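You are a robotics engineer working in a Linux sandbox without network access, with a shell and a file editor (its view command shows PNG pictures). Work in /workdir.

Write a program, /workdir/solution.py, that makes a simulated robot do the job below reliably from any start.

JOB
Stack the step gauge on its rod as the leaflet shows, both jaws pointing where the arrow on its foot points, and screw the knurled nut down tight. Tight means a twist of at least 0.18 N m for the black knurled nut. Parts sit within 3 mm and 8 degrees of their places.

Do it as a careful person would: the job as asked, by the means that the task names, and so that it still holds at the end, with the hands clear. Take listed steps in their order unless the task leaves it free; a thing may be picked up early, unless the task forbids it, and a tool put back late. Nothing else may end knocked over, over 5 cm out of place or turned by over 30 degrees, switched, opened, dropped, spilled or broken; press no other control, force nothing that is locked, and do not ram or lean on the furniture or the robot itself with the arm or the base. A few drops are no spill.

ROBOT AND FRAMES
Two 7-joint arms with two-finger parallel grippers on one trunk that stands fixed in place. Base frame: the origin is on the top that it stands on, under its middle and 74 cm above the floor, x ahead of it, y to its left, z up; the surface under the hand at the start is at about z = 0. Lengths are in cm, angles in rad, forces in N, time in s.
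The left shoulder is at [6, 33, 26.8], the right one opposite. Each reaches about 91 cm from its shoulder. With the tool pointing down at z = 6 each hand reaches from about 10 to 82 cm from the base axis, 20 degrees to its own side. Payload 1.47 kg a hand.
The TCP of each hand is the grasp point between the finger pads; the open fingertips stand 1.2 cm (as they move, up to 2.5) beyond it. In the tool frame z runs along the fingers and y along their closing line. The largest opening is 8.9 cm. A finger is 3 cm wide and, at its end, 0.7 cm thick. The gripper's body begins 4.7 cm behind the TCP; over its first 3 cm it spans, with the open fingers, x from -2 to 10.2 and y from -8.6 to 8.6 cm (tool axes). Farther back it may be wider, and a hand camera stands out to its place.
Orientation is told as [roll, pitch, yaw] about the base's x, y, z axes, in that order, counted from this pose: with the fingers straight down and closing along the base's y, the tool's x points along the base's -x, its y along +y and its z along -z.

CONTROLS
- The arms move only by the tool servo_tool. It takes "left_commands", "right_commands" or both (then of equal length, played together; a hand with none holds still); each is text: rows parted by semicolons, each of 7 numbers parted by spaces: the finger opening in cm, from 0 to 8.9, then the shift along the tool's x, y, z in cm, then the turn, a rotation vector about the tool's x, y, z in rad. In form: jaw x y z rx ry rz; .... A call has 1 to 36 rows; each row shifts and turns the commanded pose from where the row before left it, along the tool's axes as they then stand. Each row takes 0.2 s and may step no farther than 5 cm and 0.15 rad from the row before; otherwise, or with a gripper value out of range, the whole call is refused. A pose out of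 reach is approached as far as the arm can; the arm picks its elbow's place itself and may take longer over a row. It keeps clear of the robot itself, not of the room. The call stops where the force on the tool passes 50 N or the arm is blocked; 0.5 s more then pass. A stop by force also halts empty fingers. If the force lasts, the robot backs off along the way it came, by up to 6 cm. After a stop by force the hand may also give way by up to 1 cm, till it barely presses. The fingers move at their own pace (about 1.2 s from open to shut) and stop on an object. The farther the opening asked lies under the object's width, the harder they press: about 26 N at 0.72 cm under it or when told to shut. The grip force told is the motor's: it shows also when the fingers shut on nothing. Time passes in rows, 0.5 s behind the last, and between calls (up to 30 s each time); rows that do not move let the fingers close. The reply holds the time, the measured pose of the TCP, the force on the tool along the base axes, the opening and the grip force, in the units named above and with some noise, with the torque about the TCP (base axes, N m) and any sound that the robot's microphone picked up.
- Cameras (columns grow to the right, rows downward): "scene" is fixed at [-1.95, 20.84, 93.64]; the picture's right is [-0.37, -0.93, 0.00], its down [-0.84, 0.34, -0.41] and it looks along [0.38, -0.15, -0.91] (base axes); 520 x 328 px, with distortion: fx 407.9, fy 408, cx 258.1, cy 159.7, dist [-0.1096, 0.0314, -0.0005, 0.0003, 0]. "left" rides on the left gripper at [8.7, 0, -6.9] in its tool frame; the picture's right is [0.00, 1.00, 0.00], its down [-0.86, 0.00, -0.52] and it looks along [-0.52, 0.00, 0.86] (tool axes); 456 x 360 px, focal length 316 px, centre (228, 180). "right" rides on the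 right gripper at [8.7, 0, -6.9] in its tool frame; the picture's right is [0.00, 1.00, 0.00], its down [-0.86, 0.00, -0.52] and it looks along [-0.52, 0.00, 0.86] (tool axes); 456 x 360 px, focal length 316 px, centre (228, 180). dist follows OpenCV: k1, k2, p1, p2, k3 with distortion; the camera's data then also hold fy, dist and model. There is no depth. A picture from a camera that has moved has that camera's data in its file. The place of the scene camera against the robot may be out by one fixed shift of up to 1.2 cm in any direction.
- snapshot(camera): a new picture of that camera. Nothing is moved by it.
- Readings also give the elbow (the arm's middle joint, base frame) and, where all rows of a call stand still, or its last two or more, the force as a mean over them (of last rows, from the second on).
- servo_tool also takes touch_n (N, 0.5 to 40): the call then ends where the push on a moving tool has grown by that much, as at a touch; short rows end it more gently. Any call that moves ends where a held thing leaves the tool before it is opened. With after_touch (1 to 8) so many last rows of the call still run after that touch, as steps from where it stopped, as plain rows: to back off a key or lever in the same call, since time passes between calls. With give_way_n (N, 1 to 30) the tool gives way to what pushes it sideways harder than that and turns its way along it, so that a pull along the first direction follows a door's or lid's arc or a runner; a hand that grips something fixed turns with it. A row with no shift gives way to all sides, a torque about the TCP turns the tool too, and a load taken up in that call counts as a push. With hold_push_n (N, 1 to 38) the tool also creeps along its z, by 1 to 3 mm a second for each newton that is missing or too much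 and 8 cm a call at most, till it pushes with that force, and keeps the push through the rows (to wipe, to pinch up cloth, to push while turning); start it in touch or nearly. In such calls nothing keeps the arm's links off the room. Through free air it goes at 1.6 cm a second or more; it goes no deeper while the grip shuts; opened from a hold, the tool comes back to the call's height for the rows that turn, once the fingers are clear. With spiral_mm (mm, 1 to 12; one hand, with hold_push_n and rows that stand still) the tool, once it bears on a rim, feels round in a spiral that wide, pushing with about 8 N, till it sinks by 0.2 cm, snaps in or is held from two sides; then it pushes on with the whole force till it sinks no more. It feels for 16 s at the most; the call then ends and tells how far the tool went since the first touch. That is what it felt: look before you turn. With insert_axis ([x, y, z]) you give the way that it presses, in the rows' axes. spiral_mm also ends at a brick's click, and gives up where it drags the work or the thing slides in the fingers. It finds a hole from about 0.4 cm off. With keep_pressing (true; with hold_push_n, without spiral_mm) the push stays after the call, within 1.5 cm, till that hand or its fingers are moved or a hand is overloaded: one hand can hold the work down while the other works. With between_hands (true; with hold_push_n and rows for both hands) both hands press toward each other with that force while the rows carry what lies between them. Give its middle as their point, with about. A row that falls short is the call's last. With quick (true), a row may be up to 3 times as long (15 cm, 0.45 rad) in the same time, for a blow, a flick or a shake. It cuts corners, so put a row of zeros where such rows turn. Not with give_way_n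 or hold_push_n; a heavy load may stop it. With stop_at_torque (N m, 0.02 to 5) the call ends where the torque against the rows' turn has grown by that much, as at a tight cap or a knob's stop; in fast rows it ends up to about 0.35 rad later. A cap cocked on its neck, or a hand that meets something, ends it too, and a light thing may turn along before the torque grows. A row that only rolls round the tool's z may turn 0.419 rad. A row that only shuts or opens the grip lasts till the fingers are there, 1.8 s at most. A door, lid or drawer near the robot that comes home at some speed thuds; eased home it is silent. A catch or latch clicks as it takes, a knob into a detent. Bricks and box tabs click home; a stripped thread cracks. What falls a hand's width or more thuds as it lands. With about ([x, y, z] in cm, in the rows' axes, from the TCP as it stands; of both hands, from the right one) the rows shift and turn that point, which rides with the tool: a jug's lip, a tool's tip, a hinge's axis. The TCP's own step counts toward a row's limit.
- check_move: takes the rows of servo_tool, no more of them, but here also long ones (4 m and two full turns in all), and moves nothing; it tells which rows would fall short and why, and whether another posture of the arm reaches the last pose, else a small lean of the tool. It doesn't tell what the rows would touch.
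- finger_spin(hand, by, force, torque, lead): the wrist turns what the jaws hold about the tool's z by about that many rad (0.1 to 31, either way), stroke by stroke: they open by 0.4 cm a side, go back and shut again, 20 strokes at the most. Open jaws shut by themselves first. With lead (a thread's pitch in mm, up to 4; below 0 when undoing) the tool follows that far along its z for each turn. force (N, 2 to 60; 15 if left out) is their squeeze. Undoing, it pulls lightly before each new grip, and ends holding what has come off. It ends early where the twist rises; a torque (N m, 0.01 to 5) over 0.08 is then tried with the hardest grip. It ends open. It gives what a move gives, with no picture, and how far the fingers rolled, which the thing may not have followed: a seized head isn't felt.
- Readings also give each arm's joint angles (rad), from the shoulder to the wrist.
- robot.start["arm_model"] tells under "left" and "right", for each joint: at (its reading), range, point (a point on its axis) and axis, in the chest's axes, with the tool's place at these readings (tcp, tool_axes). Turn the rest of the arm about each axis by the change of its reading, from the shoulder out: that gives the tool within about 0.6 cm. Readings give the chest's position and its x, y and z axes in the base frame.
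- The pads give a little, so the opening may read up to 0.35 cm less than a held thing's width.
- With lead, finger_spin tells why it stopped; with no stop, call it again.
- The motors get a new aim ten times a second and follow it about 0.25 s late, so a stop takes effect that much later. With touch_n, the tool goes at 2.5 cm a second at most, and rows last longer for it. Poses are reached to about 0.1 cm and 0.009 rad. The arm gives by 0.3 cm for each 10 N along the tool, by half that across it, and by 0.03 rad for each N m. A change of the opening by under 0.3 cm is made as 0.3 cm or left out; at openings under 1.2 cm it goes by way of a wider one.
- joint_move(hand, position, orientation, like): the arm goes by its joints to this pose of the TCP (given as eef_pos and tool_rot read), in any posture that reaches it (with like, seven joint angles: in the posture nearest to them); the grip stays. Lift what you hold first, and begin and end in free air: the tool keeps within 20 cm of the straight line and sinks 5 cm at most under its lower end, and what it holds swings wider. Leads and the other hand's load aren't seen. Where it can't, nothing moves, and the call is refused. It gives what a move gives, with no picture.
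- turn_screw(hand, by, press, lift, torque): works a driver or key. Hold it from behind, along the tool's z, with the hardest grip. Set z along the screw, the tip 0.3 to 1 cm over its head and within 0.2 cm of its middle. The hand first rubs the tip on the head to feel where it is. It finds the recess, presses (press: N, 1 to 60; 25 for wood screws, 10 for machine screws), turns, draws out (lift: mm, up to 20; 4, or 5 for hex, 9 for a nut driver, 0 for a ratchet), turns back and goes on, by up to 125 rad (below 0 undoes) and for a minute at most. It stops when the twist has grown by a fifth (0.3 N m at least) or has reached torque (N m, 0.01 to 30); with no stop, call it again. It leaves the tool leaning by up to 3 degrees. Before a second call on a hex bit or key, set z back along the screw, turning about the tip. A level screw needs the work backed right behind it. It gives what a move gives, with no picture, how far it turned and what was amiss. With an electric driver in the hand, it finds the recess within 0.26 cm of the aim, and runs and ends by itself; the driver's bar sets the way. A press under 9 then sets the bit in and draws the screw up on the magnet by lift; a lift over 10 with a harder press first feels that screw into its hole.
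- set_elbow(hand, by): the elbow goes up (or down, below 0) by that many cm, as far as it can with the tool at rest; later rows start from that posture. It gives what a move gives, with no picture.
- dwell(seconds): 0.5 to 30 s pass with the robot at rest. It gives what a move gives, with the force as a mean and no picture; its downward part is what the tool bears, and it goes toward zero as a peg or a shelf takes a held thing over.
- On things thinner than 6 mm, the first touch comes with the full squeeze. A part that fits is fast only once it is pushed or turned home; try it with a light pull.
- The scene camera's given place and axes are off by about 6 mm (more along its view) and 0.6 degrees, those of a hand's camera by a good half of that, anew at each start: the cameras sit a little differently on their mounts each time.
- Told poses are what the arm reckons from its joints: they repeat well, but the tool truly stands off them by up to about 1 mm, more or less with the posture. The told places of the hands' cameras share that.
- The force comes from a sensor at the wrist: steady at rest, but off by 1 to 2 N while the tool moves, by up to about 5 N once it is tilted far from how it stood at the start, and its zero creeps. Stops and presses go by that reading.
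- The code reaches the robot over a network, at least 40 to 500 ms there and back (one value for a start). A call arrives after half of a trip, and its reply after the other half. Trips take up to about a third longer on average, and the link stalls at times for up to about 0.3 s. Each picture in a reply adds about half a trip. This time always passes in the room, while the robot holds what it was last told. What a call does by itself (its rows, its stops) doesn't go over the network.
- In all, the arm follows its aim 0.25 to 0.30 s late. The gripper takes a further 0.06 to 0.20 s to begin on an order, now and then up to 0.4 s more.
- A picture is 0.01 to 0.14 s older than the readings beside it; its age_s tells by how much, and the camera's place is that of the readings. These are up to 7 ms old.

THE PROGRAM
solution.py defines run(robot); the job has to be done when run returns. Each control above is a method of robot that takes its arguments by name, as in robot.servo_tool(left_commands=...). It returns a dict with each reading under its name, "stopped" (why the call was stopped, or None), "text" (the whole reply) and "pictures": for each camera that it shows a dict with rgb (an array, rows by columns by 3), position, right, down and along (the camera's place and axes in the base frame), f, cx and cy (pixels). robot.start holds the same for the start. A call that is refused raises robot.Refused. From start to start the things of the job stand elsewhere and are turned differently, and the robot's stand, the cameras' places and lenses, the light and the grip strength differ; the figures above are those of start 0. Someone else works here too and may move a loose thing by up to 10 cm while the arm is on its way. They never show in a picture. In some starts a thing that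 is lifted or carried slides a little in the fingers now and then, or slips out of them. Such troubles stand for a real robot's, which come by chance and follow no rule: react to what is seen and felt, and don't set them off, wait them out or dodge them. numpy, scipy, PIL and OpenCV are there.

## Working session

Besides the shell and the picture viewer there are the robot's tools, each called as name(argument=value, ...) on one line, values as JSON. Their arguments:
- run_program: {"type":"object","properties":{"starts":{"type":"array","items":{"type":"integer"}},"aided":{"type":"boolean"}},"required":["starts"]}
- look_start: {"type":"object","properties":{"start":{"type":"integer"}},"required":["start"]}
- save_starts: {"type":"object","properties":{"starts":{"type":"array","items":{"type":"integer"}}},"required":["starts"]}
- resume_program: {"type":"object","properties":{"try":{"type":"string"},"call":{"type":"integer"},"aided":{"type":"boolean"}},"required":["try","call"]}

Start 0 reads:
time_s: 0.0
left_eef_pos: [36.26, 28.83, 31.28]
left_tool_rot: [-0.005, 0.0, 0.002]
left_contact_force: [0.0, 0.0, 0.0]
left_ft_torque: [0.0, 0.0, 0.0]
left_grip_width: 8.89
left_grasp_force: 0.0
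left_joint angles: [1.216, -0.892, -0.703, 2.297, -0.524, 1.593, -2.429]
left_elbow: [2.1, 53.2, 48.32]
right_eef_pos: [37.35, -11.82, 30.89]
right_tool_rot: [0.0, 0.0, 0.0]
right_contact_force: [0.0, 0.0, 0.0]
right_ft_torque: [0.0, 0.0, 0.0]
right_grip_width: 8.89
right_grasp_force: 0.0
right_joint angles: [0.899, -0.356, -0.257, 2.152, -0.091, 1.335, -2.463]
right_elbow: [3.68, -38.1, 56.0]
chest position: [-0.01, 0.02, 26.8]
chest axes: [[1.0, 0.0, 0.0], [0.0, 1.0, 0.0], [0.0, 0.0, 1.0]]
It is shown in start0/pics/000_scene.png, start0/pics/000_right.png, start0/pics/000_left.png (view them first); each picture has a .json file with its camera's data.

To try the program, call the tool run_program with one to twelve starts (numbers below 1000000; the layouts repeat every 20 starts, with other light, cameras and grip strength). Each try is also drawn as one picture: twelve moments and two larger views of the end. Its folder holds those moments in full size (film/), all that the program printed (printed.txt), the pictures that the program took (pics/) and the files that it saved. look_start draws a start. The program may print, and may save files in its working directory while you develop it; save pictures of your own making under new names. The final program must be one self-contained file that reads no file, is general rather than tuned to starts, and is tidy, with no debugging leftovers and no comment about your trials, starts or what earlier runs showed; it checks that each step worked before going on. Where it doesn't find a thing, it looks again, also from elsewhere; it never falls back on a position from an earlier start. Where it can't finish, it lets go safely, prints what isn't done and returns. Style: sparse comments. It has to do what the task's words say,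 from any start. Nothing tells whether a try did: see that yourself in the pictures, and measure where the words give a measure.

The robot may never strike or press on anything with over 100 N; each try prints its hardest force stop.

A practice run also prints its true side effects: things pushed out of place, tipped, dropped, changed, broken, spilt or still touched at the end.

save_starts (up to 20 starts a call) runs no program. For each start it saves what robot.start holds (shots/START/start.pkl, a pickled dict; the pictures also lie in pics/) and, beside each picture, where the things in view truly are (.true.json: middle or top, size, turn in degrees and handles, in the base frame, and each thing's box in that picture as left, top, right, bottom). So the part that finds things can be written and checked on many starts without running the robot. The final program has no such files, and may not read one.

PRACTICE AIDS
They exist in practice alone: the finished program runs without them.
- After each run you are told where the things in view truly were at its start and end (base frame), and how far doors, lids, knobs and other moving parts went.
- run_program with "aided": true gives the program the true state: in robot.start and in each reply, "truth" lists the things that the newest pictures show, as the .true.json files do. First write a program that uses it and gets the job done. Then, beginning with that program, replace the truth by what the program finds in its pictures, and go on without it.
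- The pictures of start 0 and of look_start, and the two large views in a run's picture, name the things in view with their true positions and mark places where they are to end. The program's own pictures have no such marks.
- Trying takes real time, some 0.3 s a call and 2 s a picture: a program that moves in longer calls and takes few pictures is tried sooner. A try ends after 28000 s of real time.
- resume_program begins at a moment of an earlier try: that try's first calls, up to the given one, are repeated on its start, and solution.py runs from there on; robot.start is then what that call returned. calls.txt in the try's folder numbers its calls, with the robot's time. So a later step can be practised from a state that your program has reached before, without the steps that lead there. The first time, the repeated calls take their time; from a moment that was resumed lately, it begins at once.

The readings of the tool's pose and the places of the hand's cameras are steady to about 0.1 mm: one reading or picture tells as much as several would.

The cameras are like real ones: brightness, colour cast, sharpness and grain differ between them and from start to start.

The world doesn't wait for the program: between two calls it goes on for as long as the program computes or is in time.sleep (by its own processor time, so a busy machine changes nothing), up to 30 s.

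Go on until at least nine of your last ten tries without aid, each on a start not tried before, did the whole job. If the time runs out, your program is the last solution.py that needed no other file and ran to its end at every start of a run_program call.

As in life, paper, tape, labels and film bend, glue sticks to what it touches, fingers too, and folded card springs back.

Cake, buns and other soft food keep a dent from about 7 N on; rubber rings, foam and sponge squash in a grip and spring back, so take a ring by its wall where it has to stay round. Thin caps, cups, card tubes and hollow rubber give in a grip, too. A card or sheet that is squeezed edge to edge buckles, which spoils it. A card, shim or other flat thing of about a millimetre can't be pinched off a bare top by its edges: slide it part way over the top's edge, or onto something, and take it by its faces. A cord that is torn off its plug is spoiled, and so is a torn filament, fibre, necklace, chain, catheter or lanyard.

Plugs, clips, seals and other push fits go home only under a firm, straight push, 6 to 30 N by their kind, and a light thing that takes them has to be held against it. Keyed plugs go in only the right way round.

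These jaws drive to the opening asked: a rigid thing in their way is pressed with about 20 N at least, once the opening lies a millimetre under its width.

```bash
cd /workdir; ls -laR . | head -50; cat start0/pics/*.json; nproc; free -g; python3 -c "import cv2, scipy, numpy; print(cv2.__version__, scipy.__version__, numpy.__version__)"
```

```text
.:
total 16
drwxr-xr-x  4 agent agent 4096 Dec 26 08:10 .
drwxr-xr-x 22 root  root  4096 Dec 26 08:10 ..
drwxr-xr-x  2 agent agent 4096 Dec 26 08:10 pics
drwxr-xr-x  3 agent agent 4096 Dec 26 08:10 start0

./pics:
total 8
drwxr-xr-x 2 agent agent 4096 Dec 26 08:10 .
drwxr-xr-x 4 agent agent 4096 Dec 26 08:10 ..

./start0:
total 12
drwxr-xr-x 3 agent agent 4096 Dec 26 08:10 .
drwxr-xr-x 4 agent agent 4096 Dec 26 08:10 ..
drwxr-xr-x 2 agent agent 4096 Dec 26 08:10 pics

./start0/pics:
total 696
drwxr-xr-x 2 agent agent   4096 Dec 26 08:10 .
drwxr-xr-x 3 agent agent   4096 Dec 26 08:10 ..
-rw-r--r-- 1 agent agent    193 Jan  1  1970 000_left.json
-rw-r--r-- 1 agent agent 209233 Jan  1  1970 000_left.png
-rw-r--r-- 1 agent agent    189 Jan  1  1970 000_right.json
-rw-r--r-- 1 agent agent 226653 Jan  1  1970 000_right.png
-rw-r--r-- 1 agent agent    274 Jan  1  1970 000_scene.json
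-rw-r--r-- 1 agent agent 247235 Jan  1  1970 000_scene.png
{"position": [27.56, 28.91, 38.2], "right": [-0.0008, 1.0, -0.0054], "down": [0.8561, 0.0036, 0.5168], "along": [0.5168, -0.0042, -0.8561], "f": 316.0, "cx": 228.0, "cy": 180.0, "age_s": 0.101}{"position": [28.72, -11.86, 37.8], "right": [0.0013, 1.0, 0.0002], "down": [0.856, -0.0012, 0.517], "along": [0.517, -0.0005, -0.856], "f": 316.0, "cx": 228.0, "cy": 180.0, "age_s": 0.086}{"position": [-1.95, 20.84, 93.64], "right": [-0.3745, -0.9272, 0.0], "down": [-0.845, 0.3413, -0.4116], "along": [0.3816, -0.1541, -0.9114], "f": 407.9, "cx": 258.1, "cy": 159.7, "fy": 408.0, "dist": [-0.1096, 0.0314, -0.0005, 0.0003, 0], "model": "radial", "age_s": 0.087}2
               total        used        free      shared  buff/cache   available
Mem:               3           0           3           0           0           3
Swap:              0           0           0
4.12.0 1.16.1 2.3.5
```

View /workdir/start0/pics/000_scene.png

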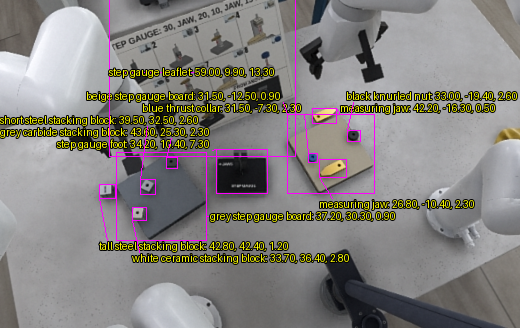

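View /workdir/start0/pics/000_right.png

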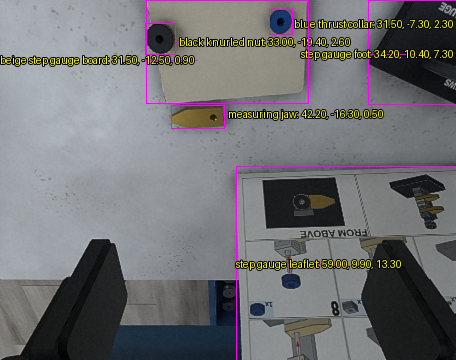

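View /workdir/start0/pics/000_left.png

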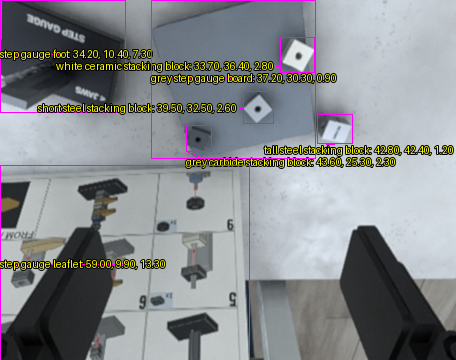

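save_starts(starts=[0,1,2,3,4,5,6,7,8,9,10,11,12,13,14,15,16,17,18,19])

```text
shots/0: start.pkl, pics/000_scene.true.json, pics/000_right.true.json, pics/000_left.true.json
shots/1: start.pkl, pics/000_scene.true.json, pics/000_right.true.json, pics/000_left.true.json
shots/2: start.pkl, pics/000_scene.true.json, pics/000_right.true.json, pics/000_left.true.json
shots/3: start.pkl, pics/000_scene.true.json, pics/000_right.true.json, pics/000_left.true.json
shots/4: start.pkl, pics/000_scene.true.json, pics/000_right.true.json, pics/000_left.true.json
shots/5: start.pkl, pics/000_scene.true.json, pics/000_right.true.json, pics/000_left.true.json
shots/6: start.pkl, pics/000_scene.true.json, pics/000_right.true.json, pics/000_left.true.json
shots/7: start.pkl, pics/000_scene.true.json, pics/000_right.true.json, pics/000_left.true.json
shots/8: start.pkl, pics/000_scene.true.json, pics/000_right.true.json, pics/000_left.true.json
shots/9: start.pkl, pics/000_scene.true.json, pics/000_right.true.json, pics/000_left.true.json
shots/10: start.pkl, pics/000_scene.true.json, pics/000_right.true.json, pics/000_left.true.json
shots/11: start.pkl, pics/000_scene.true.json, pics/000_right.true.json, pics/000_left.true.json
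shots/12: start.pkl, pics/000_scene.true.json, pics/000_right.true.json, pics/000_left.true.json
shots/13: start.pkl, pics/000_scene.true.json, pics/000_right.true.json, pics/000_left.true.json
shots/14: start.pkl, pics/000_scene.true.json, pics/000_right.true.json, pics/000_left.true.json
shots/15: start.pkl, pics/000_scene.true.json, pics/000_right.true.json, pics/000_left.true.json
shots/16: start.pkl, pics/000_scene.true.json, pics/000_right.true.json, pics/000_left.true.json
shots/17: start.pkl, pics/000_scene.true.json, pics/000_right.true.json, pics/000_left.true.json
shots/18: start.pkl, pics/000_scene.true.json, pics/000_right.true.json, pics/000_left.true.json
shots/19: start.pkl, pics/000_scene.true.json, pics/000_right.true.json, pics/000_left.true.json
```

```bash
cd /workdir; ls -R shots/0; cat shots/0/pics/000_scene.true.json; echo; python3 -c "
import pickle
d=pickle.load(open('shots/0/start.pkl','rb'))
for k,v in d.items():
    if k=='pictures':
        for c,p in v.items(): print(c,{a:(b if a!='rgb' else b.shape) for a,b in p.items()})
    else: print(k,repr(v))
"
```

```text
shots/0:
pics
start.pkl

shots/0/pics:
000_left.json
000_left.png
000_left.true.json
000_right.json
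000_right.png
000_right.true.json
000_scene.json
000_scene.png
000_scene.true.json
{"time_s": 0.0, "things": [{"name": "step gauge foot", "centre": [34.2, 10.4, 7.3], "size": [12.0, 8.5, 14.6], "yaw": -112.0, "tilt": 0, "foot_top_z": [0.0, 14.6], "box": [216, 149, 267, 193]}, {"name": "tall steel stacking block", "centre": [42.8, 42.4, 1.2], "size": [2.4, 2.4, 3.0], "yaw": -14.0, "tilt": 90, "foot_top_z": [0.0, 2.4], "box": [99, 184, 115, 198]}, {"name": "measuring jaw", "centre": [42.2, -16.3, 0.5], "size": [6.4, 2.4, 1.0], "yaw": 94.0, "tilt": 180, "foot_top_z": [0.0, 1.0], "box": [312, 108, 336, 123]}, {"name": "white ceramic stacking block", "centre": [33.7, 36.4, 2.8], "size": [2.4, 2.4, 2.0], "yaw": -25.0, "tilt": 0, "foot_top_z": [1.8, 3.8], "box": [132, 207, 146, 220]}, {"name": "grey carbide stacking block", "centre": [43.6, 25.3, 2.3], "size": [2.4, 2.4, 1.0], "yaw": 70.0, "tilt": 0, "foot_top_z": [1.8, 2.8], "box": [166, 157, 177, 168]}, {"name": "measuring jaw", "centre": [26.8, -10.4, 2.3], "size": [6.4, 2.4, 1.0], "yaw": -85.0, "tilt": 0, "foot_top_z": [1.8, 2.8], "box": [319, 159, 346, 177]}, {"name": "short steel stacking block", "centre": [39.5, 32.5, 2.6], "size": [2.4, 2.4, 1.5], "yaw": -138.0, "tilt": 0, "foot_top_z": [1.8, 3.3], "box": [140, 179, 155, 194]}, {"name": "blue thrust collar", "centre": [31.5, -7.3, 2.3], "size": [2.2, 2.2, 1.0], "yaw": 97.0, "tilt": 0, "foot_top_z": [1.8, 2.8], "box": [308, 153, 317, 162]}, {"name": "black knurled nut", "centre": [33.0, -19.4, 2.6], "size": [2.8, 2.8, 1.6], "yaw": -156.0, "tilt": 0, "foot_top_z": [1.8, 3.4], "box": [347, 130, 360, 141]}, {"name": "grey step gauge board", "centre": [37.2, 30.3, 0.9], "size": [16.0, 16.0, 1.8], "yaw": -77.0, "tilt": 0, "foot_top_z": [0.0, 1.8], "box": [116, 152, 206, 240]},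 {"name": "beige step gauge board", "centre": [31.5, -12.5, 0.9], "size": [16.0, 16.0, 1.8], "yaw": -85.0, "tilt": 0, "foot_top_z": [0.0, 1.8], "box": [287, 114, 374, 193]}, {"name": "step gauge leaflet", "centre": [59.0, 9.9, 13.3], "size": [42.0, 19.3, 26.5], "yaw": -88.0, "tilt": 0, "foot_top_z": [0.0, 26.5], "box": [109, -15, 295, 156]}]}
stopped None
text 'time_s: 0.0\nleft_eef_pos: [36.26, 28.83, 31.28]\nleft_tool_rot: [-0.005, 0.0, 0.002]\nleft_contact_force: [0.0, 0.0, 0.0]\nleft_ft_torque: [0.0, 0.0, 0.0]\nleft_grip_width: 8.89\nleft_grasp_force: 0.0\nleft_joint angles: [1.216, -0.892, -0.703, 2.297, -0.524, 1.593, -2.429]\nleft_elbow: [2.1, 53.2, 48.32]\nright_eef_pos: [37.35, -11.82, 30.89]\nright_tool_rot: [0.0, 0.0, 0.0]\nright_contact_force: [0.0, 0.0, 0.0]\nright_ft_torque: [0.0, 0.0, 0.0]\nright_grip_width: 8.89\nright_grasp_force: 0.0\nright_joint angles: [0.899, -0.356, -0.257, 2.152, -0.091, 1.335, -2.463]\nright_elbow: [3.68, -38.1, 56.0]\nchest position: [-0.01, 0.02, 26.8]\nchest axes: [[1.0, 0.0, 0.0], [0.0, 1.0, 0.0], [0.0, 0.0, 1.0]]'
time_s 0.0
left_eef_pos [36.26, 28.83, 31.28]
left_tool_rot [-0.005, 0.0, 0.002]
left_contact_force [0.0, 0.0, 0.0]
left_ft_torque [0.0, 0.0, 0.0]
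left_grip_width 8.89
left_grasp_force 0.0
left_joint angles [1.216, -0.892, -0.703, 2.297, -0.524, 1.593, -2.429]
left_elbow [2.1, 53.2, 48.32]
right_eef_pos [37.35, -11.82, 30.89]
right_tool_rot [0.0, 0.0, 0.0]
right_contact_force [0.0, 0.0, 0.0]
right_ft_torque [0.0, 0.0, 0.0]
right_grip_width 8.89
right_grasp_force 0.0
right_joint angles [0.899, -0.356, -0.257, 2.152, -0.091, 1.335, -2.463]
right_elbow [3.68, -38.1, 56.0]
chest position [-0.01, 0.02, 26.8]
chest axes [[1.0, 0.0, 0.0], [0.0, 1.0, 0.0], [0.0, 0.0, 1.0]]
scene {'position': array([-1.95, 20.84, 93.64]), 'right': array([-0.3745, -0.9272,  0.    ]), 'down': array([-0.845 ,  0.3413, -0.4116]), 'along': array([ 0.3816, -0.1541, -0.9114]), 'f': 407.9, 'cx': 258.1, 'cy': 159.7, 'fy': 408.0, 'dist': array([-0.1096,  0.0314, -0.0005,  0.0003,  0.    ]), 'model': 'radial', 'age_s': 0.087, 'rgb': (328, 520, 3)}
right {'position': array([ 28.72, -11.86,  37.8 ]), 'right': array([1.3e-03, 1.0e+00, 2.0e-04]), 'down': array([ 0.856 , -0.0012,  0.517 ]), 'along': array([ 5.17e-01, -5.00e-04, -8.56e-01]), 'f': 316.0, 'cx': 228.0, 'cy': 180.0, 'age_s': 0.086, 'rgb': (360, 456, 3)}
left {'position': array([27.56, 28.91, 38.2 ]), 'right': array([-8.0e-04,  1.0e+00, -5.4e-03]), 'down': array([0.8561, 0.0036, 0.5168]), 'along': array([ 0.5168, -0.0042, -0.8561]), 'f': 316.0, 'cx': 228.0, 'cy': 180.0, 'age_s': 0.101, 'rgb': (360, 456, 3)}
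arm_model {'left': {'at': [1.21597, -0.89134, -0.70284, 2.2965, -0.52377, 1.59418, -2.42897], 'range': [[-3.05433, 3.05433], [-2.02458, 2.05949], [-3.05433, 3.05433], [-0.05236, 3.15905], [-3.05433, 3.05433], [-1.65806, 3.10669], [-3.05433, 3.05433]], 'point': [[6.0, 33.0, 0.0], [6.0, 33.0, 0.0], [-1.92, 54.37, 18.42], [2.14, 53.19, 21.53], [30.49, 33.91, 29.15], [30.49, 33.91, 29.15], [36.25, 28.91, 19.48]], 'axis': [[0.0, 0.0, -1.0], [0.9377, 0.3474, 0.0], [0.2702, -0.7294, -0.6284], [0.5744, 0.6459, -0.5028], [-0.7573, 0.6525, -0.0269], [0.6528, 0.7575, -0.0033], [-0.0005, 0.0047, 1.0]], 'slides': [False, False, False, False, False, False, False], 'tcp': [36.25, 28.84, 4.5], 'tool_axes': [[-1.0, -0.0014, -0.0005], [-0.0014, 1.0, -0.0047], [0.0005, -0.0047, -1.0]]}, 'right': {'at': [0.8985, -0.35517, -0.25656, 2.15112, -0.09058, 1.335, -2.46266], 'range': [[-3.05433, 3.05433], [-2.02458, 2.05949], [-3.05433, 3.05433], [-0.05236, 3.15905], [-3.05433, 3.05433], [-1.65806, 3.10669], [-3.05433, 3.05433]], 'point': [[6.0, -33.0, 0.0], [6.0, -33.0, 0.0], [-0.35, -40.97, 27.47], [3.66, -38.08, 29.24], [31.43, -16.59, 28.77], [31.43, -16.59, 28.77], [37.36, -11.82, 19.08]], 'axis': [[0.0, 0.0, 1.0], [-0.7824, 0.6228, 0.0], [-0.2166, -0.2721, 0.9376], [-0.6086, 0.7886, 0.0883], [0.7571, 0.6104, -0.2328], [-0.6275, 0.7786, 0.0004], [0.0005, 0.0008, -1.0]], 'slides': [False, False, False, False, False, False, False], 'tcp': [37.36, -11.8, 4.1], 'tool_axes': [[-1.0, 0.0005, -0.0004], [0.0005, 1.0, 0.0008], [0.0005, 0.0008, -1.0]]}}
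```

```bash
cd /workdir; mkdir -p v; python3 -c "
import pickle,numpy as np,cv2
for g in range(4):
    ims=[]
    for s in range(g*6,min(20,g*6+6)):
        d=pickle.load(open(f'shots/{s}/start.pkl','rb'))
        im=cv2.resize(d['pictures']['scene']['rgb'][:,:,::-1],None,fx=1.6,fy=1.6,interpolation=cv2.INTER_CUBIC)
        cv2.putText(im,str(s),(5,25),0,0.9,(0,0,255),2)
        ims.append(im)
    while len(ims)%2: ims.append(ims[0]*0)
    cv2.imwrite(f'v/scenes{g}.png',np.vstack([np.hstack(ims[i:i+2]) for i in range(0,len(ims),2)]))
"
```

```text
(no output)
```

View /workdir/v/scenes0.png

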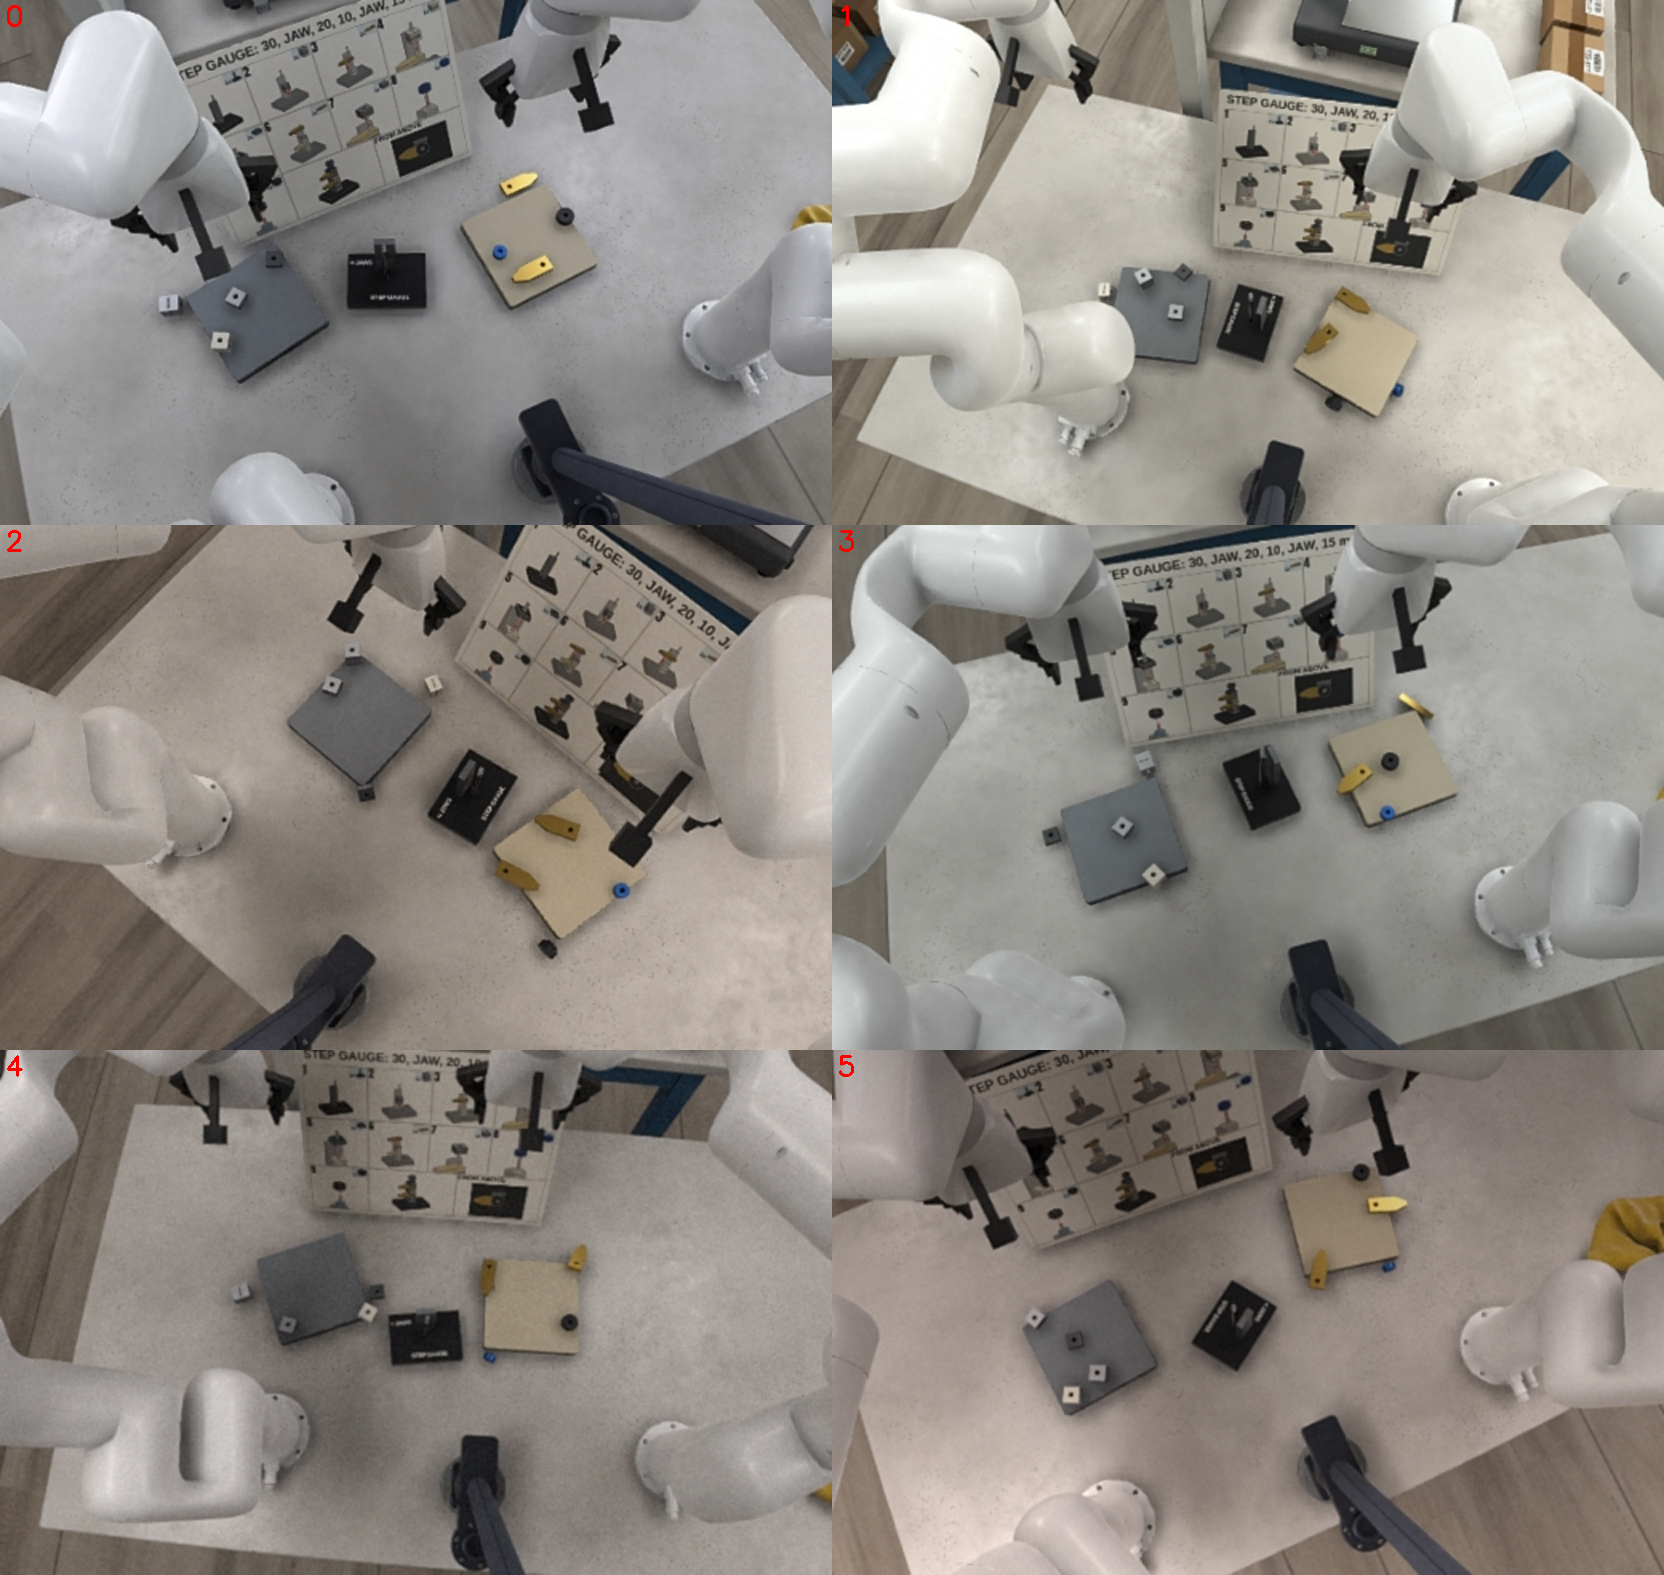

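```bash
cd /workdir; python3 -c "
import json,pickle
for s in range(20):
    th={}
    for c in ['scene','left','right']:
        for t in json.load(open(f'shots/{s}/pics/000_{c}.true.json'))['things']:
            th.setdefault((t['name'],tuple(t['centre'])),[t,''])[1]+=c[0]
    d=pickle.load(open(f'shots/{s}/start.pkl','rb'))
    print('==',s,d['left_eef_pos'],d['right_eef_pos'],d['scene']['position'] if 'scene' in d else d['pictures']['scene']['position'])
    print('; '.join(f\"{t['name'].replace(' stacking block','').replace('step gauge ','').replace('measuring ','')} {t['centre']} y{t['yaw']:.0f} t{t['tilt']}\" for t,c in th.values()))
"
```

```text
== 0 [36.26, 28.83, 31.28] [37.35, -11.82, 30.89] [-1.95 20.84 93.64]
foot [34.2, 10.4, 7.3] y-112 t0; tall steel [42.8, 42.4, 1.2] y-14 t90; jaw [42.2, -16.3, 0.5] y94 t180; white ceramic [33.7, 36.4, 2.8] y-25 t0; grey carbide [43.6, 25.3, 2.3] y70 t0; jaw [26.8, -10.4, 2.3] y-85 t0; short steel [39.5, 32.5, 2.6] y-138 t0; blue thrust collar [31.5, -7.3, 2.3] y97 t0; black knurled nut [33.0, -19.4, 2.6] y-156 t0; grey board [37.2, 30.3, 0.9] y-77 t0; beige board [31.5, -12.5, 0.9] y-85 t0; leaflet [59.0, 9.9, 13.3] y-88 t0
== 1 [42.89, 46.03, 33.09] [38.76, -5.31, 31.04] [-4.74  1.98 97.46]
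foot [26.7, 11.4, 7.3] y179 t0; tall steel [28.4, 31.4, 3.3] y-44 t0; jaw [35.1, -4.9, 2.3] y71 t0; white ceramic [24.7, 37.9, 1.2] y-162 t90; grey carbide [31.9, 25.5, 2.3] y68 t0; jaw [26.6, -0.8, 2.3] y-32 t0; short steel [24.2, 24.1, 2.6] y-170 t0; blue thrust collar [22.2, -15.6, 1.2] y-9 t59; black knurled nut [17.1, -5.7, 1.4] y-104 t90; leaflet [51.6, 3.0, 13.3] y-82 t0; beige board [26.6, -7.5, 0.9] y-105 t0; grey board [23.6, 27.4, 0.9] y-80 t0
== 2 [41.73, 20.02, 26.04] [36.04, -15.11, 35.11] [ 7.94 -7.6  94.29]
foot [34.0, 1.3, 7.3] y5 t0; tall steel [40.6, 29.3, 3.3] y43 t0; jaw [37.6, -11.1, 2.3] y-73 t0; white ceramic [44.6, 16.6, 1.2] y59 t90; grey carbide [24.8, 14.1, 1.3] y51 t58; jaw [28.0, -10.9, 2.3] y99 t0; short steel [34.7, 28.6, 2.5] y-73 t0; blue thrust collar [35.4, -23.7, 2.3] y-101 t0; black knurled nut [22.7, -20.1, 1.4] y79 t90; grey board [33.6, 22.6, 0.9] y-93 t0; beige board [34.6, -15.5, 0.9] y-107 t0; leaflet [58.0, -4.9, 13.3] y-96 t0
== 3 [42.67, 18.02, 30.81] [36.49, -14.24, 32.89] [-6.35 10.29 96.4 ]
foot [34.2, -1.0, 7.3] y-171 t0; tall steel [42.8, 16.1, 1.2] y98 t90; jaw [41.9, -30.1, 1.3] y36 t59; white ceramic [23.4, 18.1, 2.8] y-148 t0; grey carbide [34.4, 32.8, 0.5] y97 t180; jaw [31.2, -15.1, 2.3] y-64 t0; short steel [32.2, 21.4, 2.6] y41 t0; blue thrust collar [24.6, -18.6, 2.3] y102 t0; black knurled nut [32.7, -21.8, 2.6] y175 t0; grey board [30.9, 21.9, 0.9] y-83 t0; leaflet [55.1, -2.9, 13.3] y-93 t0; beige board [32.5, -22.4, 0.9] y-84 t0
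== 4 [49.33, 37.52, 25.49] [46.31, -0.73, 33.51] [ 0.9   9.37 98.2 ]
foot [23.5, 9.0, 7.3] y-82 t0; tall steel [28.9, 41.2, 1.2] y-158 t90; jaw [34.5, -0.9, 2.3] y-6 t0; white ceramic [26.6, 18.9, 2.8] y-24 t5; grey carbide [31.2, 17.8, 0.5] y102 t180; jaw [39.8, -16.9, 1.8] y156 t25; short steel [23.6, 31.9, 2.5] y79 t0; blue thrust collar [21.0, -1.9, 1.1] y-117 t90; black knurled nut [27.5, -15.0, 2.6] y-109 t0; leaflet [55.4, 10.7, 13.3] y-90 t0; grey board [30.9, 29.0, 0.9] y-67 t0; beige board [30.5, -8.7, 0.9] y-90 t0
== 5 [46.24, 24.87, 31.12] [36.68, -13.7, 33.12] [ 8.38 11.77 97.73]
foot [26.1, 4.4, 7.3] y124 t0; tall steel [27.1, 26.3, 3.3] y-26 t0; jaw [34.2, -26.6, 2.3] y70 t0; white ceramic [25.8, 31.3, 2.8] y155 t0; grey carbide [33.8, 28.1, 2.3] y-8 t0; jaw [28.7, -11.5, 2.3] y146 t0; short steel [39.4, 32.5, 2.6] y31 t0; blue thrust collar [24.7, -22.3, 1.1] y86 t90; black knurled nut [40.9, -25.1, 2.6] y-57 t0; leaflet [59.2, 7.9, 13.3] y-94 t0; beige board [35.1, -18.7, 0.9] y-102 t0; grey board [32.2, 26.6, 0.9] y-84 t0
== 6 [40.92, 35.48, 27.52] [38.6, -6.55, 35.27] [ 4.92 14.46 95.25]
foot [31.6, 7.2, 7.3] y25 t0; tall steel [30.9, 23.0, 3.3] y-165 t0; jaw [38.1, -8.1, 2.3] y148 t0; white ceramic [18.7, 36.2, 1.2] y99 t90; grey carbide [29.5, 28.8, 2.3] y-23 t0; jaw [47.0, -7.8, 0.5] y-94 t180; short steel [36.6, 28.9, 2.6] y72 t0; blue thrust collar [43.9, -17.8, 2.3] y-83 t0; black knurled nut [28.4, -20.0, 2.6] y75 t10; leaflet [51.7, 19.3, 13.3] y-93 t0; grey board [29.3, 30.3, 0.9] y-86 t0; beige board [36.0, -11.9, 0.9] y-90 t0
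== 7 [35.86, 15.64, 35.49] [36.31, -14.56, 35.36] [ 2.23  6.28 98.6 ]
foot [21.2, 2.8, 7.3] y-111 t0; tall steel [29.0, 29.5, 3.3] y-167 t0; jaw [36.4, -22.5, 1.5] y110 t46; white ceramic [20.4, 29.7, 2.8] y-51 t0; grey carbide [27.0, 16.0, 1.2] y-111 t90; jaw [24.2, -24.4, 0.5] y-175 t0; short steel [38.4, 27.6, 0.8] y113 t180; blue thrust collar [27.0, -13.8, 2.3] y116 t0; black knurled nut [32.7, -11.3, 2.6] y-101 t0; leaflet [50.1, 10.2, 13.3] y-89 t0; beige board [26.8, -15.0, 0.9] y-86 t0; grey board [27.4, 25.1, 0.9] y-87 t0
== 8 [36.45, 14.23, 32.71] [36.52, -14.15, 32.39] [ 1.85 13.36 95.96]
foot [29.4, 2.1, 7.3] y-132 t0; tall steel [29.7, 28.2, 3.3] y13 t0; jaw [30.3, -24.1, 2.3] y-144 t0; white ceramic [21.3, 18.3, 1.9] y-120 t46; grey carbide [32.0, 34.4, 2.3] y-57 t0; jaw [19.7, -19.1, 1.9] y173 t26; short steel [39.6, 23.6, 1.2] y62 t90; blue thrust collar [29.3, -14.2, 2.3] y33 t0; black knurled nut [19.0, -25.3, 1.3] y87 t52; leaflet [52.1, -3.9, 13.3] y-97 t0; beige board [28.8, -17.9, 0.9] y-94 t0; grey board [29.0, 26.7, 0.9] y-77 t0
== 9 [38.9, 25.06, 28.43] [38.37, -7.5, 34.16] [ 4.68 79.19 31.22]
foot [30.3, 9.1, 7.3] y-97 t0; tall steel [39.8, 30.2, 1.2] y7 t90; jaw [40.2, -16.3, 2.3] y74 t0; white ceramic [26.5, 20.6, 2.8] y35 t0; grey carbide [33.1, 26.4, 2.3] y-66 t0; jaw [35.9, -9.1, 2.3] y-87 t0; short steel [35.6, 19.1, 2.6] y143 t0; blue thrust collar [24.4, -10.5, 1.1] y79 t90; black knurled nut [28.2, -1.4, 1.4] y167 t90; grey board [30.0, 26.6, 0.9] y-86 t0; leaflet [56.3, 5.8, 13.3] y-95 t0; beige board [32.8, -12.1, 0.9] y-98 t0
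== 10 [38.71, 25.37, 34.62] [38.95, -4.01, 30.62] [-3.73 22.88 94.95]
foot [35.0, 9.7, 7.3] y-162 t0; tall steel [33.2, 32.6, 3.3] y-30 t0; jaw [41.8, -14.2, 1.8] y116 t30; white ceramic [24.0, 39.0, 1.2] y-18 t90; grey carbide [20.5, 29.6, 1.2] y-96 t90; jaw [31.1, -7.8, 2.3] y-162 t0; short steel [40.1, 32.9, 1.2] y16 t90; blue thrust collar [29.9, -21.1, 2.3] y-73 t0; black knurled nut [22.8, -19.9, 1.4] y159 t90; leaflet [56.8, 1.9, 13.3] y-93 t0; beige board [32.3, -13.9, 0.9] y-111 t0; grey board [29.0, 27.6, 0.9] y-97 t0
== 11 [37.98, 26.39, 33.9] [37.02, -12.77, 32.92] [-9.35 -0.66 76.87]
foot [25.3, 2.9, 7.3] y-105 t0; tall steel [17.3, 30.3, 1.2] y100 t90; jaw [31.7, -14.4, 2.3] y12 t0; white ceramic [33.7, 37.6, 1.2] y-8 t90; grey carbide [33.6, 30.2, 2.3] y38 t0; jaw [21.6, -18.9, 2.3] y-179 t0; short steel [23.7, 25.0, 2.5] y108 t0; blue thrust collar [31.9, -21.4, 2.3] y106 t0; black knurled nut [22.3, -28.9, 1.2] y171 t40; leaflet [52.9, 2.1, 13.3] y-92 t0; beige board [29.3, -18.5, 0.9] y-80 t0; grey board [29.6, 26.2, 0.9] y-79 t0
== 12 [37.45, 11.52, 30.9] [38.3, -25.88, 34.88] [ 0.62  8.57 92.77]
foot [27.1, -7.1, 7.3] y173 t0; tall steel [19.5, 15.8, 3.3] y166 t0; jaw [32.7, -17.1, 2.3] y-124 t0; white ceramic [30.6, 4.5, 1.0] y-177 t180; grey carbide [34.9, 9.0, 1.3] y21 t53; jaw [24.9, -24.6, 2.3] y-107 t0; short steel [35.0, 19.6, 1.2] y116 t90; blue thrust collar [31.2, -33.6, 1.1] y-171 t90; black knurled nut [35.6, -23.1, 2.6] y42 t0; leaflet [53.8, -16.6, 13.3] y-91 t0; grey board [25.6, 16.8, 0.9] y-82 t0; beige board [31.5, -24.8, 0.9] y-80 t0
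== 13 [43.05, 17.0, 29.14] [35.92, -15.71, 31.58] [-1.95  9.71 91.21]
foot [34.3, -1.9, 7.3] y-172 t0; tall steel [36.1, 11.1, 3.3] y-28 t0; jaw [43.5, -12.8, 2.0] y-25 t28; white ceramic [26.0, 24.7, 2.8] y-156 t0; grey carbide [26.2, 10.7, 2.3] y5 t0; jaw [31.3, -16.4, 2.3] y164 t0; short steel [37.1, 17.0, 2.6] y-24 t0; blue thrust collar [35.7, -26.9, 2.3] y66 t0; black knurled nut [39.6, -19.9, 2.6] y73 t0; grey board [30.6, 17.2, 0.9] y-99 t0; beige board [34.0, -19.8, 0.9] y-97 t0; leaflet [59.4, -5.0, 13.3] y-91 t0
== 14 [38.91, -4.32, 28.16] [40.42, -44.95, 34.9] [-24.65  26.23  81.71]Traceback (most recent call last):
  File "<string>", line 10, in <module>
    print('; '.join(f"{t['name'].replace(' stacking block','').replace('step gauge ','').replace('measuring ','')} {t['centre']} y{t['yaw']:.0f} t{t['tilt']}" for t,c in th.values()))
          ~~~~~~~~~^^^^^^^^^^^^^^^^^^^^^^^^^^^^^^^^^^^^^^^^^^^^^^^^^^^^^^^^^^^^^^^^^^^^^^^^^^^^^^^^^^^^^^^^^^^^^^^^^^^^^^^^^^^^^^^^^^^^^^^^^^^^^^^^^^^^^^^^^^^^^^^^^^^^^^^^^^^^^^^^^^^
  File "<string>", line 10, in <genexpr>
    print('; '.join(f"{t['name'].replace(' stacking block','').replace('step gauge ','').replace('measuring ','')} {t['centre']} y{t['yaw']:.0f} t{t['tilt']}" for t,c in th.values()))
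                                                                                                                                   ~^^^^^^^
KeyError: 'yaw'
```

```bash
cd /workdir; python3 -c "
import json,pickle
for s in range(14,20):
    th={}
    for c in ['scene','left','right']:
        for t in json.load(open(f'shots/{s}/pics/000_{c}.true.json'))['things']:
            th.setdefault((t['name'],tuple(t['centre'])),[t,''])[1]+=c[0]
    d=pickle.load(open(f'shots/{s}/start.pkl','rb'))
    print('==',s,d['left_eef_pos'],d['right_eef_pos'],d['scene']['position'] if 'scene' in d else d['pictures']['scene']['position'])
    print('; '.join(f\"{t['name'].replace(' stacking block','').replace('step gauge ','').replace('measuring ','')} {t['centre']} y{t.get('yaw')} t{t.get('tilt')}\" +(str(t) if 'yaw' not in t else '') for t,c in th.values()))
"
```

```text
== 14 [38.91, -4.32, 28.16] [40.42, -44.95, 34.9] [-24.65  26.23  81.71]
foot [23.6, -12.5, 7.3] y6.0 t0; tall steel [29.0, 12.1, 3.3] y-43.0 t0; jaw [31.7, -24.3, 2.1] y14.0 t30; white ceramic [20.6, -4.0, 1.2] y-26.0 t90; grey carbide [23.5, 7.5, 2.3] y-167.0 t0; jaw [19.3, -26.2, 2.3] y-15.0 t0; short steel [15.2, 0.0, 1.2] y168.0 t90; blue thrust collar [22.7, -35.8, 2.3] y19.0 t0; black knurled nut [18.4, -37.0, 2.6] y-65.0 t0; leaflet [47.9, -10.6, 13.3] y-87.0 t0; grey board [23.8, 6.4, 0.9] y-120.0 t0; beige board [24.5, -29.9, 0.9] y-74.0 t0; lot scanner power button [78.0, -31.5, 14.8] yNone tNone{'name': 'lot scanner power button', 'centre': [78.0, -31.5, 14.8], 'handles': [[78.0, -31.8, 14.8]], 'moves': 'slides', 'axis': [0.0, 1.0, 0.0], 'now': -0.0, 'shut_open': [0.0, 0.3]}
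== 15 [37.9, 9.88, 30.24] [36.05, -15.21, 35.35] [ 8.22 69.43 44.82]
foot [30.1, -0.2, 7.3] y-90.0 t0; tall steel [41.8, 25.0, 1.2] y-146.0 t90; jaw [40.1, -22.0, 2.3] y-48.0 t0; white ceramic [23.3, 22.9, 2.8] y-113.0 t0; grey carbide [37.9, 11.5, 1.2] y-143.0 t90; jaw [32.3, -14.2, 2.3] y-150.0 t0; short steel [32.9, 21.2, 2.6] y-55.0 t0; blue thrust collar [39.2, -27.9, 2.3] y-136.0 t0; black knurled nut [28.1, -31.2, 0.8] y112.0 t0; grey board [31.4, 19.4, 0.9] y-68.0 t0; leaflet [59.4, 0.4, 13.3] y-89.0 t0; beige board [35.3, -23.9, 0.9] y-113.0 t0
== 16 [38.47, 7.35, 28.57] [38.5, -25.68, 35.0] [ 1.92 -5.59 99.7 ]
foot [27.9, -9.2, 7.3] y13.0 t0; tall steel [26.5, 15.0, 3.3] y-143.0 t0; jaw [38.4, -25.0, 2.3] y81.0 t0; white ceramic [26.4, 23.5, 2.8] y159.0 t0; grey carbide [35.8, 19.7, 2.3] y-61.0 t0; jaw [23.9, -32.3, 2.3] y44.0 t0; short steel [38.7, 12.4, 1.2] y178.0 t90; blue thrust collar [41.7, -35.3, 0.5] y59.0 t180; black knurled nut [31.8, -24.2, 2.6] y89.0 t0; grey board [29.4, 16.0, 0.9] y-118.0 t0; leaflet [53.5, -16.2, 13.3] y-85.0 t0; beige board [31.4, -28.3, 0.9] y-98.0 t0
== 17 [35.84, 15.66, 32.94] [44.67, -12.12, 28.92] [-1.23 20.22 92.37]
foot [34.7, 1.3, 7.3] y7.0 t0; tall steel [30.8, 17.4, 3.3] y-152.0 t0; jaw [41.1, -12.6, 2.3] y-30.0 t0; white ceramic [38.0, 28.3, 1.2] y-59.0 t90; grey carbide [24.3, 15.0, 2.3] y-70.0 t0; jaw [29.0, -11.8, 2.3] y135.0 t0; short steel [27.0, 30.9, 1.2] y8.0 t90; blue thrust collar [30.7, -25.7, 2.3] y87.0 t0; black knurled nut [24.4, -19.5, 1.4] y86.0 t90; beige board [34.3, -18.3, 0.9] y-96.0 t0; leaflet [57.7, 9.3, 13.3] y-92.0 t0; grey board [29.2, 21.6, 0.9] y-66.0 t0
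== 18 [40.27, 35.08, 26.77] [52.76, -8.31, 35.84] [  4.69 -14.45  94.73]
foot [29.2, 10.0, 7.3] y-88.0 t0; tall steel [36.9, 18.5, 1.2] y173.0 t90; jaw [40.1, -12.1, 2.3] y-109.0 t0; white ceramic [27.5, 18.9, 1.2] y172.0 t90; grey carbide [43.6, 27.0, 1.2] y68.0 t90; jaw [32.6, -4.2, 2.3] y-122.0 t0; short steel [35.8, 39.8, 1.2] y-24.0 t90; blue thrust collar [37.2, -24.8, 0.5] y139.0 t180; black knurled nut [33.6, -19.6, 2.6] y-108.0 t0; grey board [33.6, 29.4, 0.9] y-91.0 t0; leaflet [58.3, 11.3, 13.3] y-92.0 t0; beige board [35.0, -13.0, 0.9] y-109.0 t0; lot scanner power button [88.0, -11.5, 14.8] yNone tNone{'name': 'lot scanner power button', 'centre': [88.0, -11.5, 14.8], 'handles': [[88.0, -11.8, 14.8]], 'moves': 'slides', 'axis': [0.0, 1.0, 0.0], 'now': -0.0, 'shut_open': [0.0, 0.3]}
== 19 [45.66, 7.12, 25.3] [38.03, -26.39, 32.48] [-2.17  0.35 92.84]
foot [35.5, -6.0, 7.3] y14.0 t0; tall steel [33.6, 19.0, 3.3] y-86.0 t0; jaw [38.1, -24.3, 2.3] y-40.0 t0; white ceramic [38.6, 14.7, 2.8] y-26.0 t0; grey carbide [23.5, 9.0, 0.5] y50.0 t0; jaw [32.3, -17.5, 2.3] y72.0 t0; short steel [40.8, 6.8, 0.8] y165.0 t0; blue thrust collar [40.0, -30.2, 2.3] y159.0 t0; black knurled nut [25.7, -27.2, 2.6] y9.0 t0; leaflet [58.0, -1.8, 13.3] y-97.0 t0; grey board [33.2, 17.4, 0.9] y-97.0 t0; beige board [32.9, -24.7, 0.9] y-97.0 t0
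```

```bash
cd /workdir; python3 -c "
import pickle,numpy as np,cv2
ims=[]
for s in range(6,20):
    d=pickle.load(open(f'shots/{s}/start.pkl','rb'))
    im=d['pictures']['scene']['rgb'][:,:,::-1].copy()
    print(s,im.shape)
    im=cv2.resize(im,(520,328))
    cv2.putText(im,str(s),(5,25),0,0.9,(0,0,255),2)
    ims.append(im)
ims.append(ims[0]*0)
cv2.imwrite(f'v/scenes1.png',np.vstack([np.hstack(ims[i:i+3]) for i in range(0,len(ims),3)]))
"
```

```text
6 (328, 520, 3)
7 (328, 520, 3)
8 (328, 520, 3)
9 (328, 520, 3)
10 (328, 520, 3)
11 (328, 520, 3)
12 (328, 520, 3)
13 (328, 520, 3)
14 (328, 520, 3)
15 (328, 520, 3)
16 (328, 520, 3)
17 (328, 520, 3)
18 (328, 520, 3)
19 (328, 520, 3)
```

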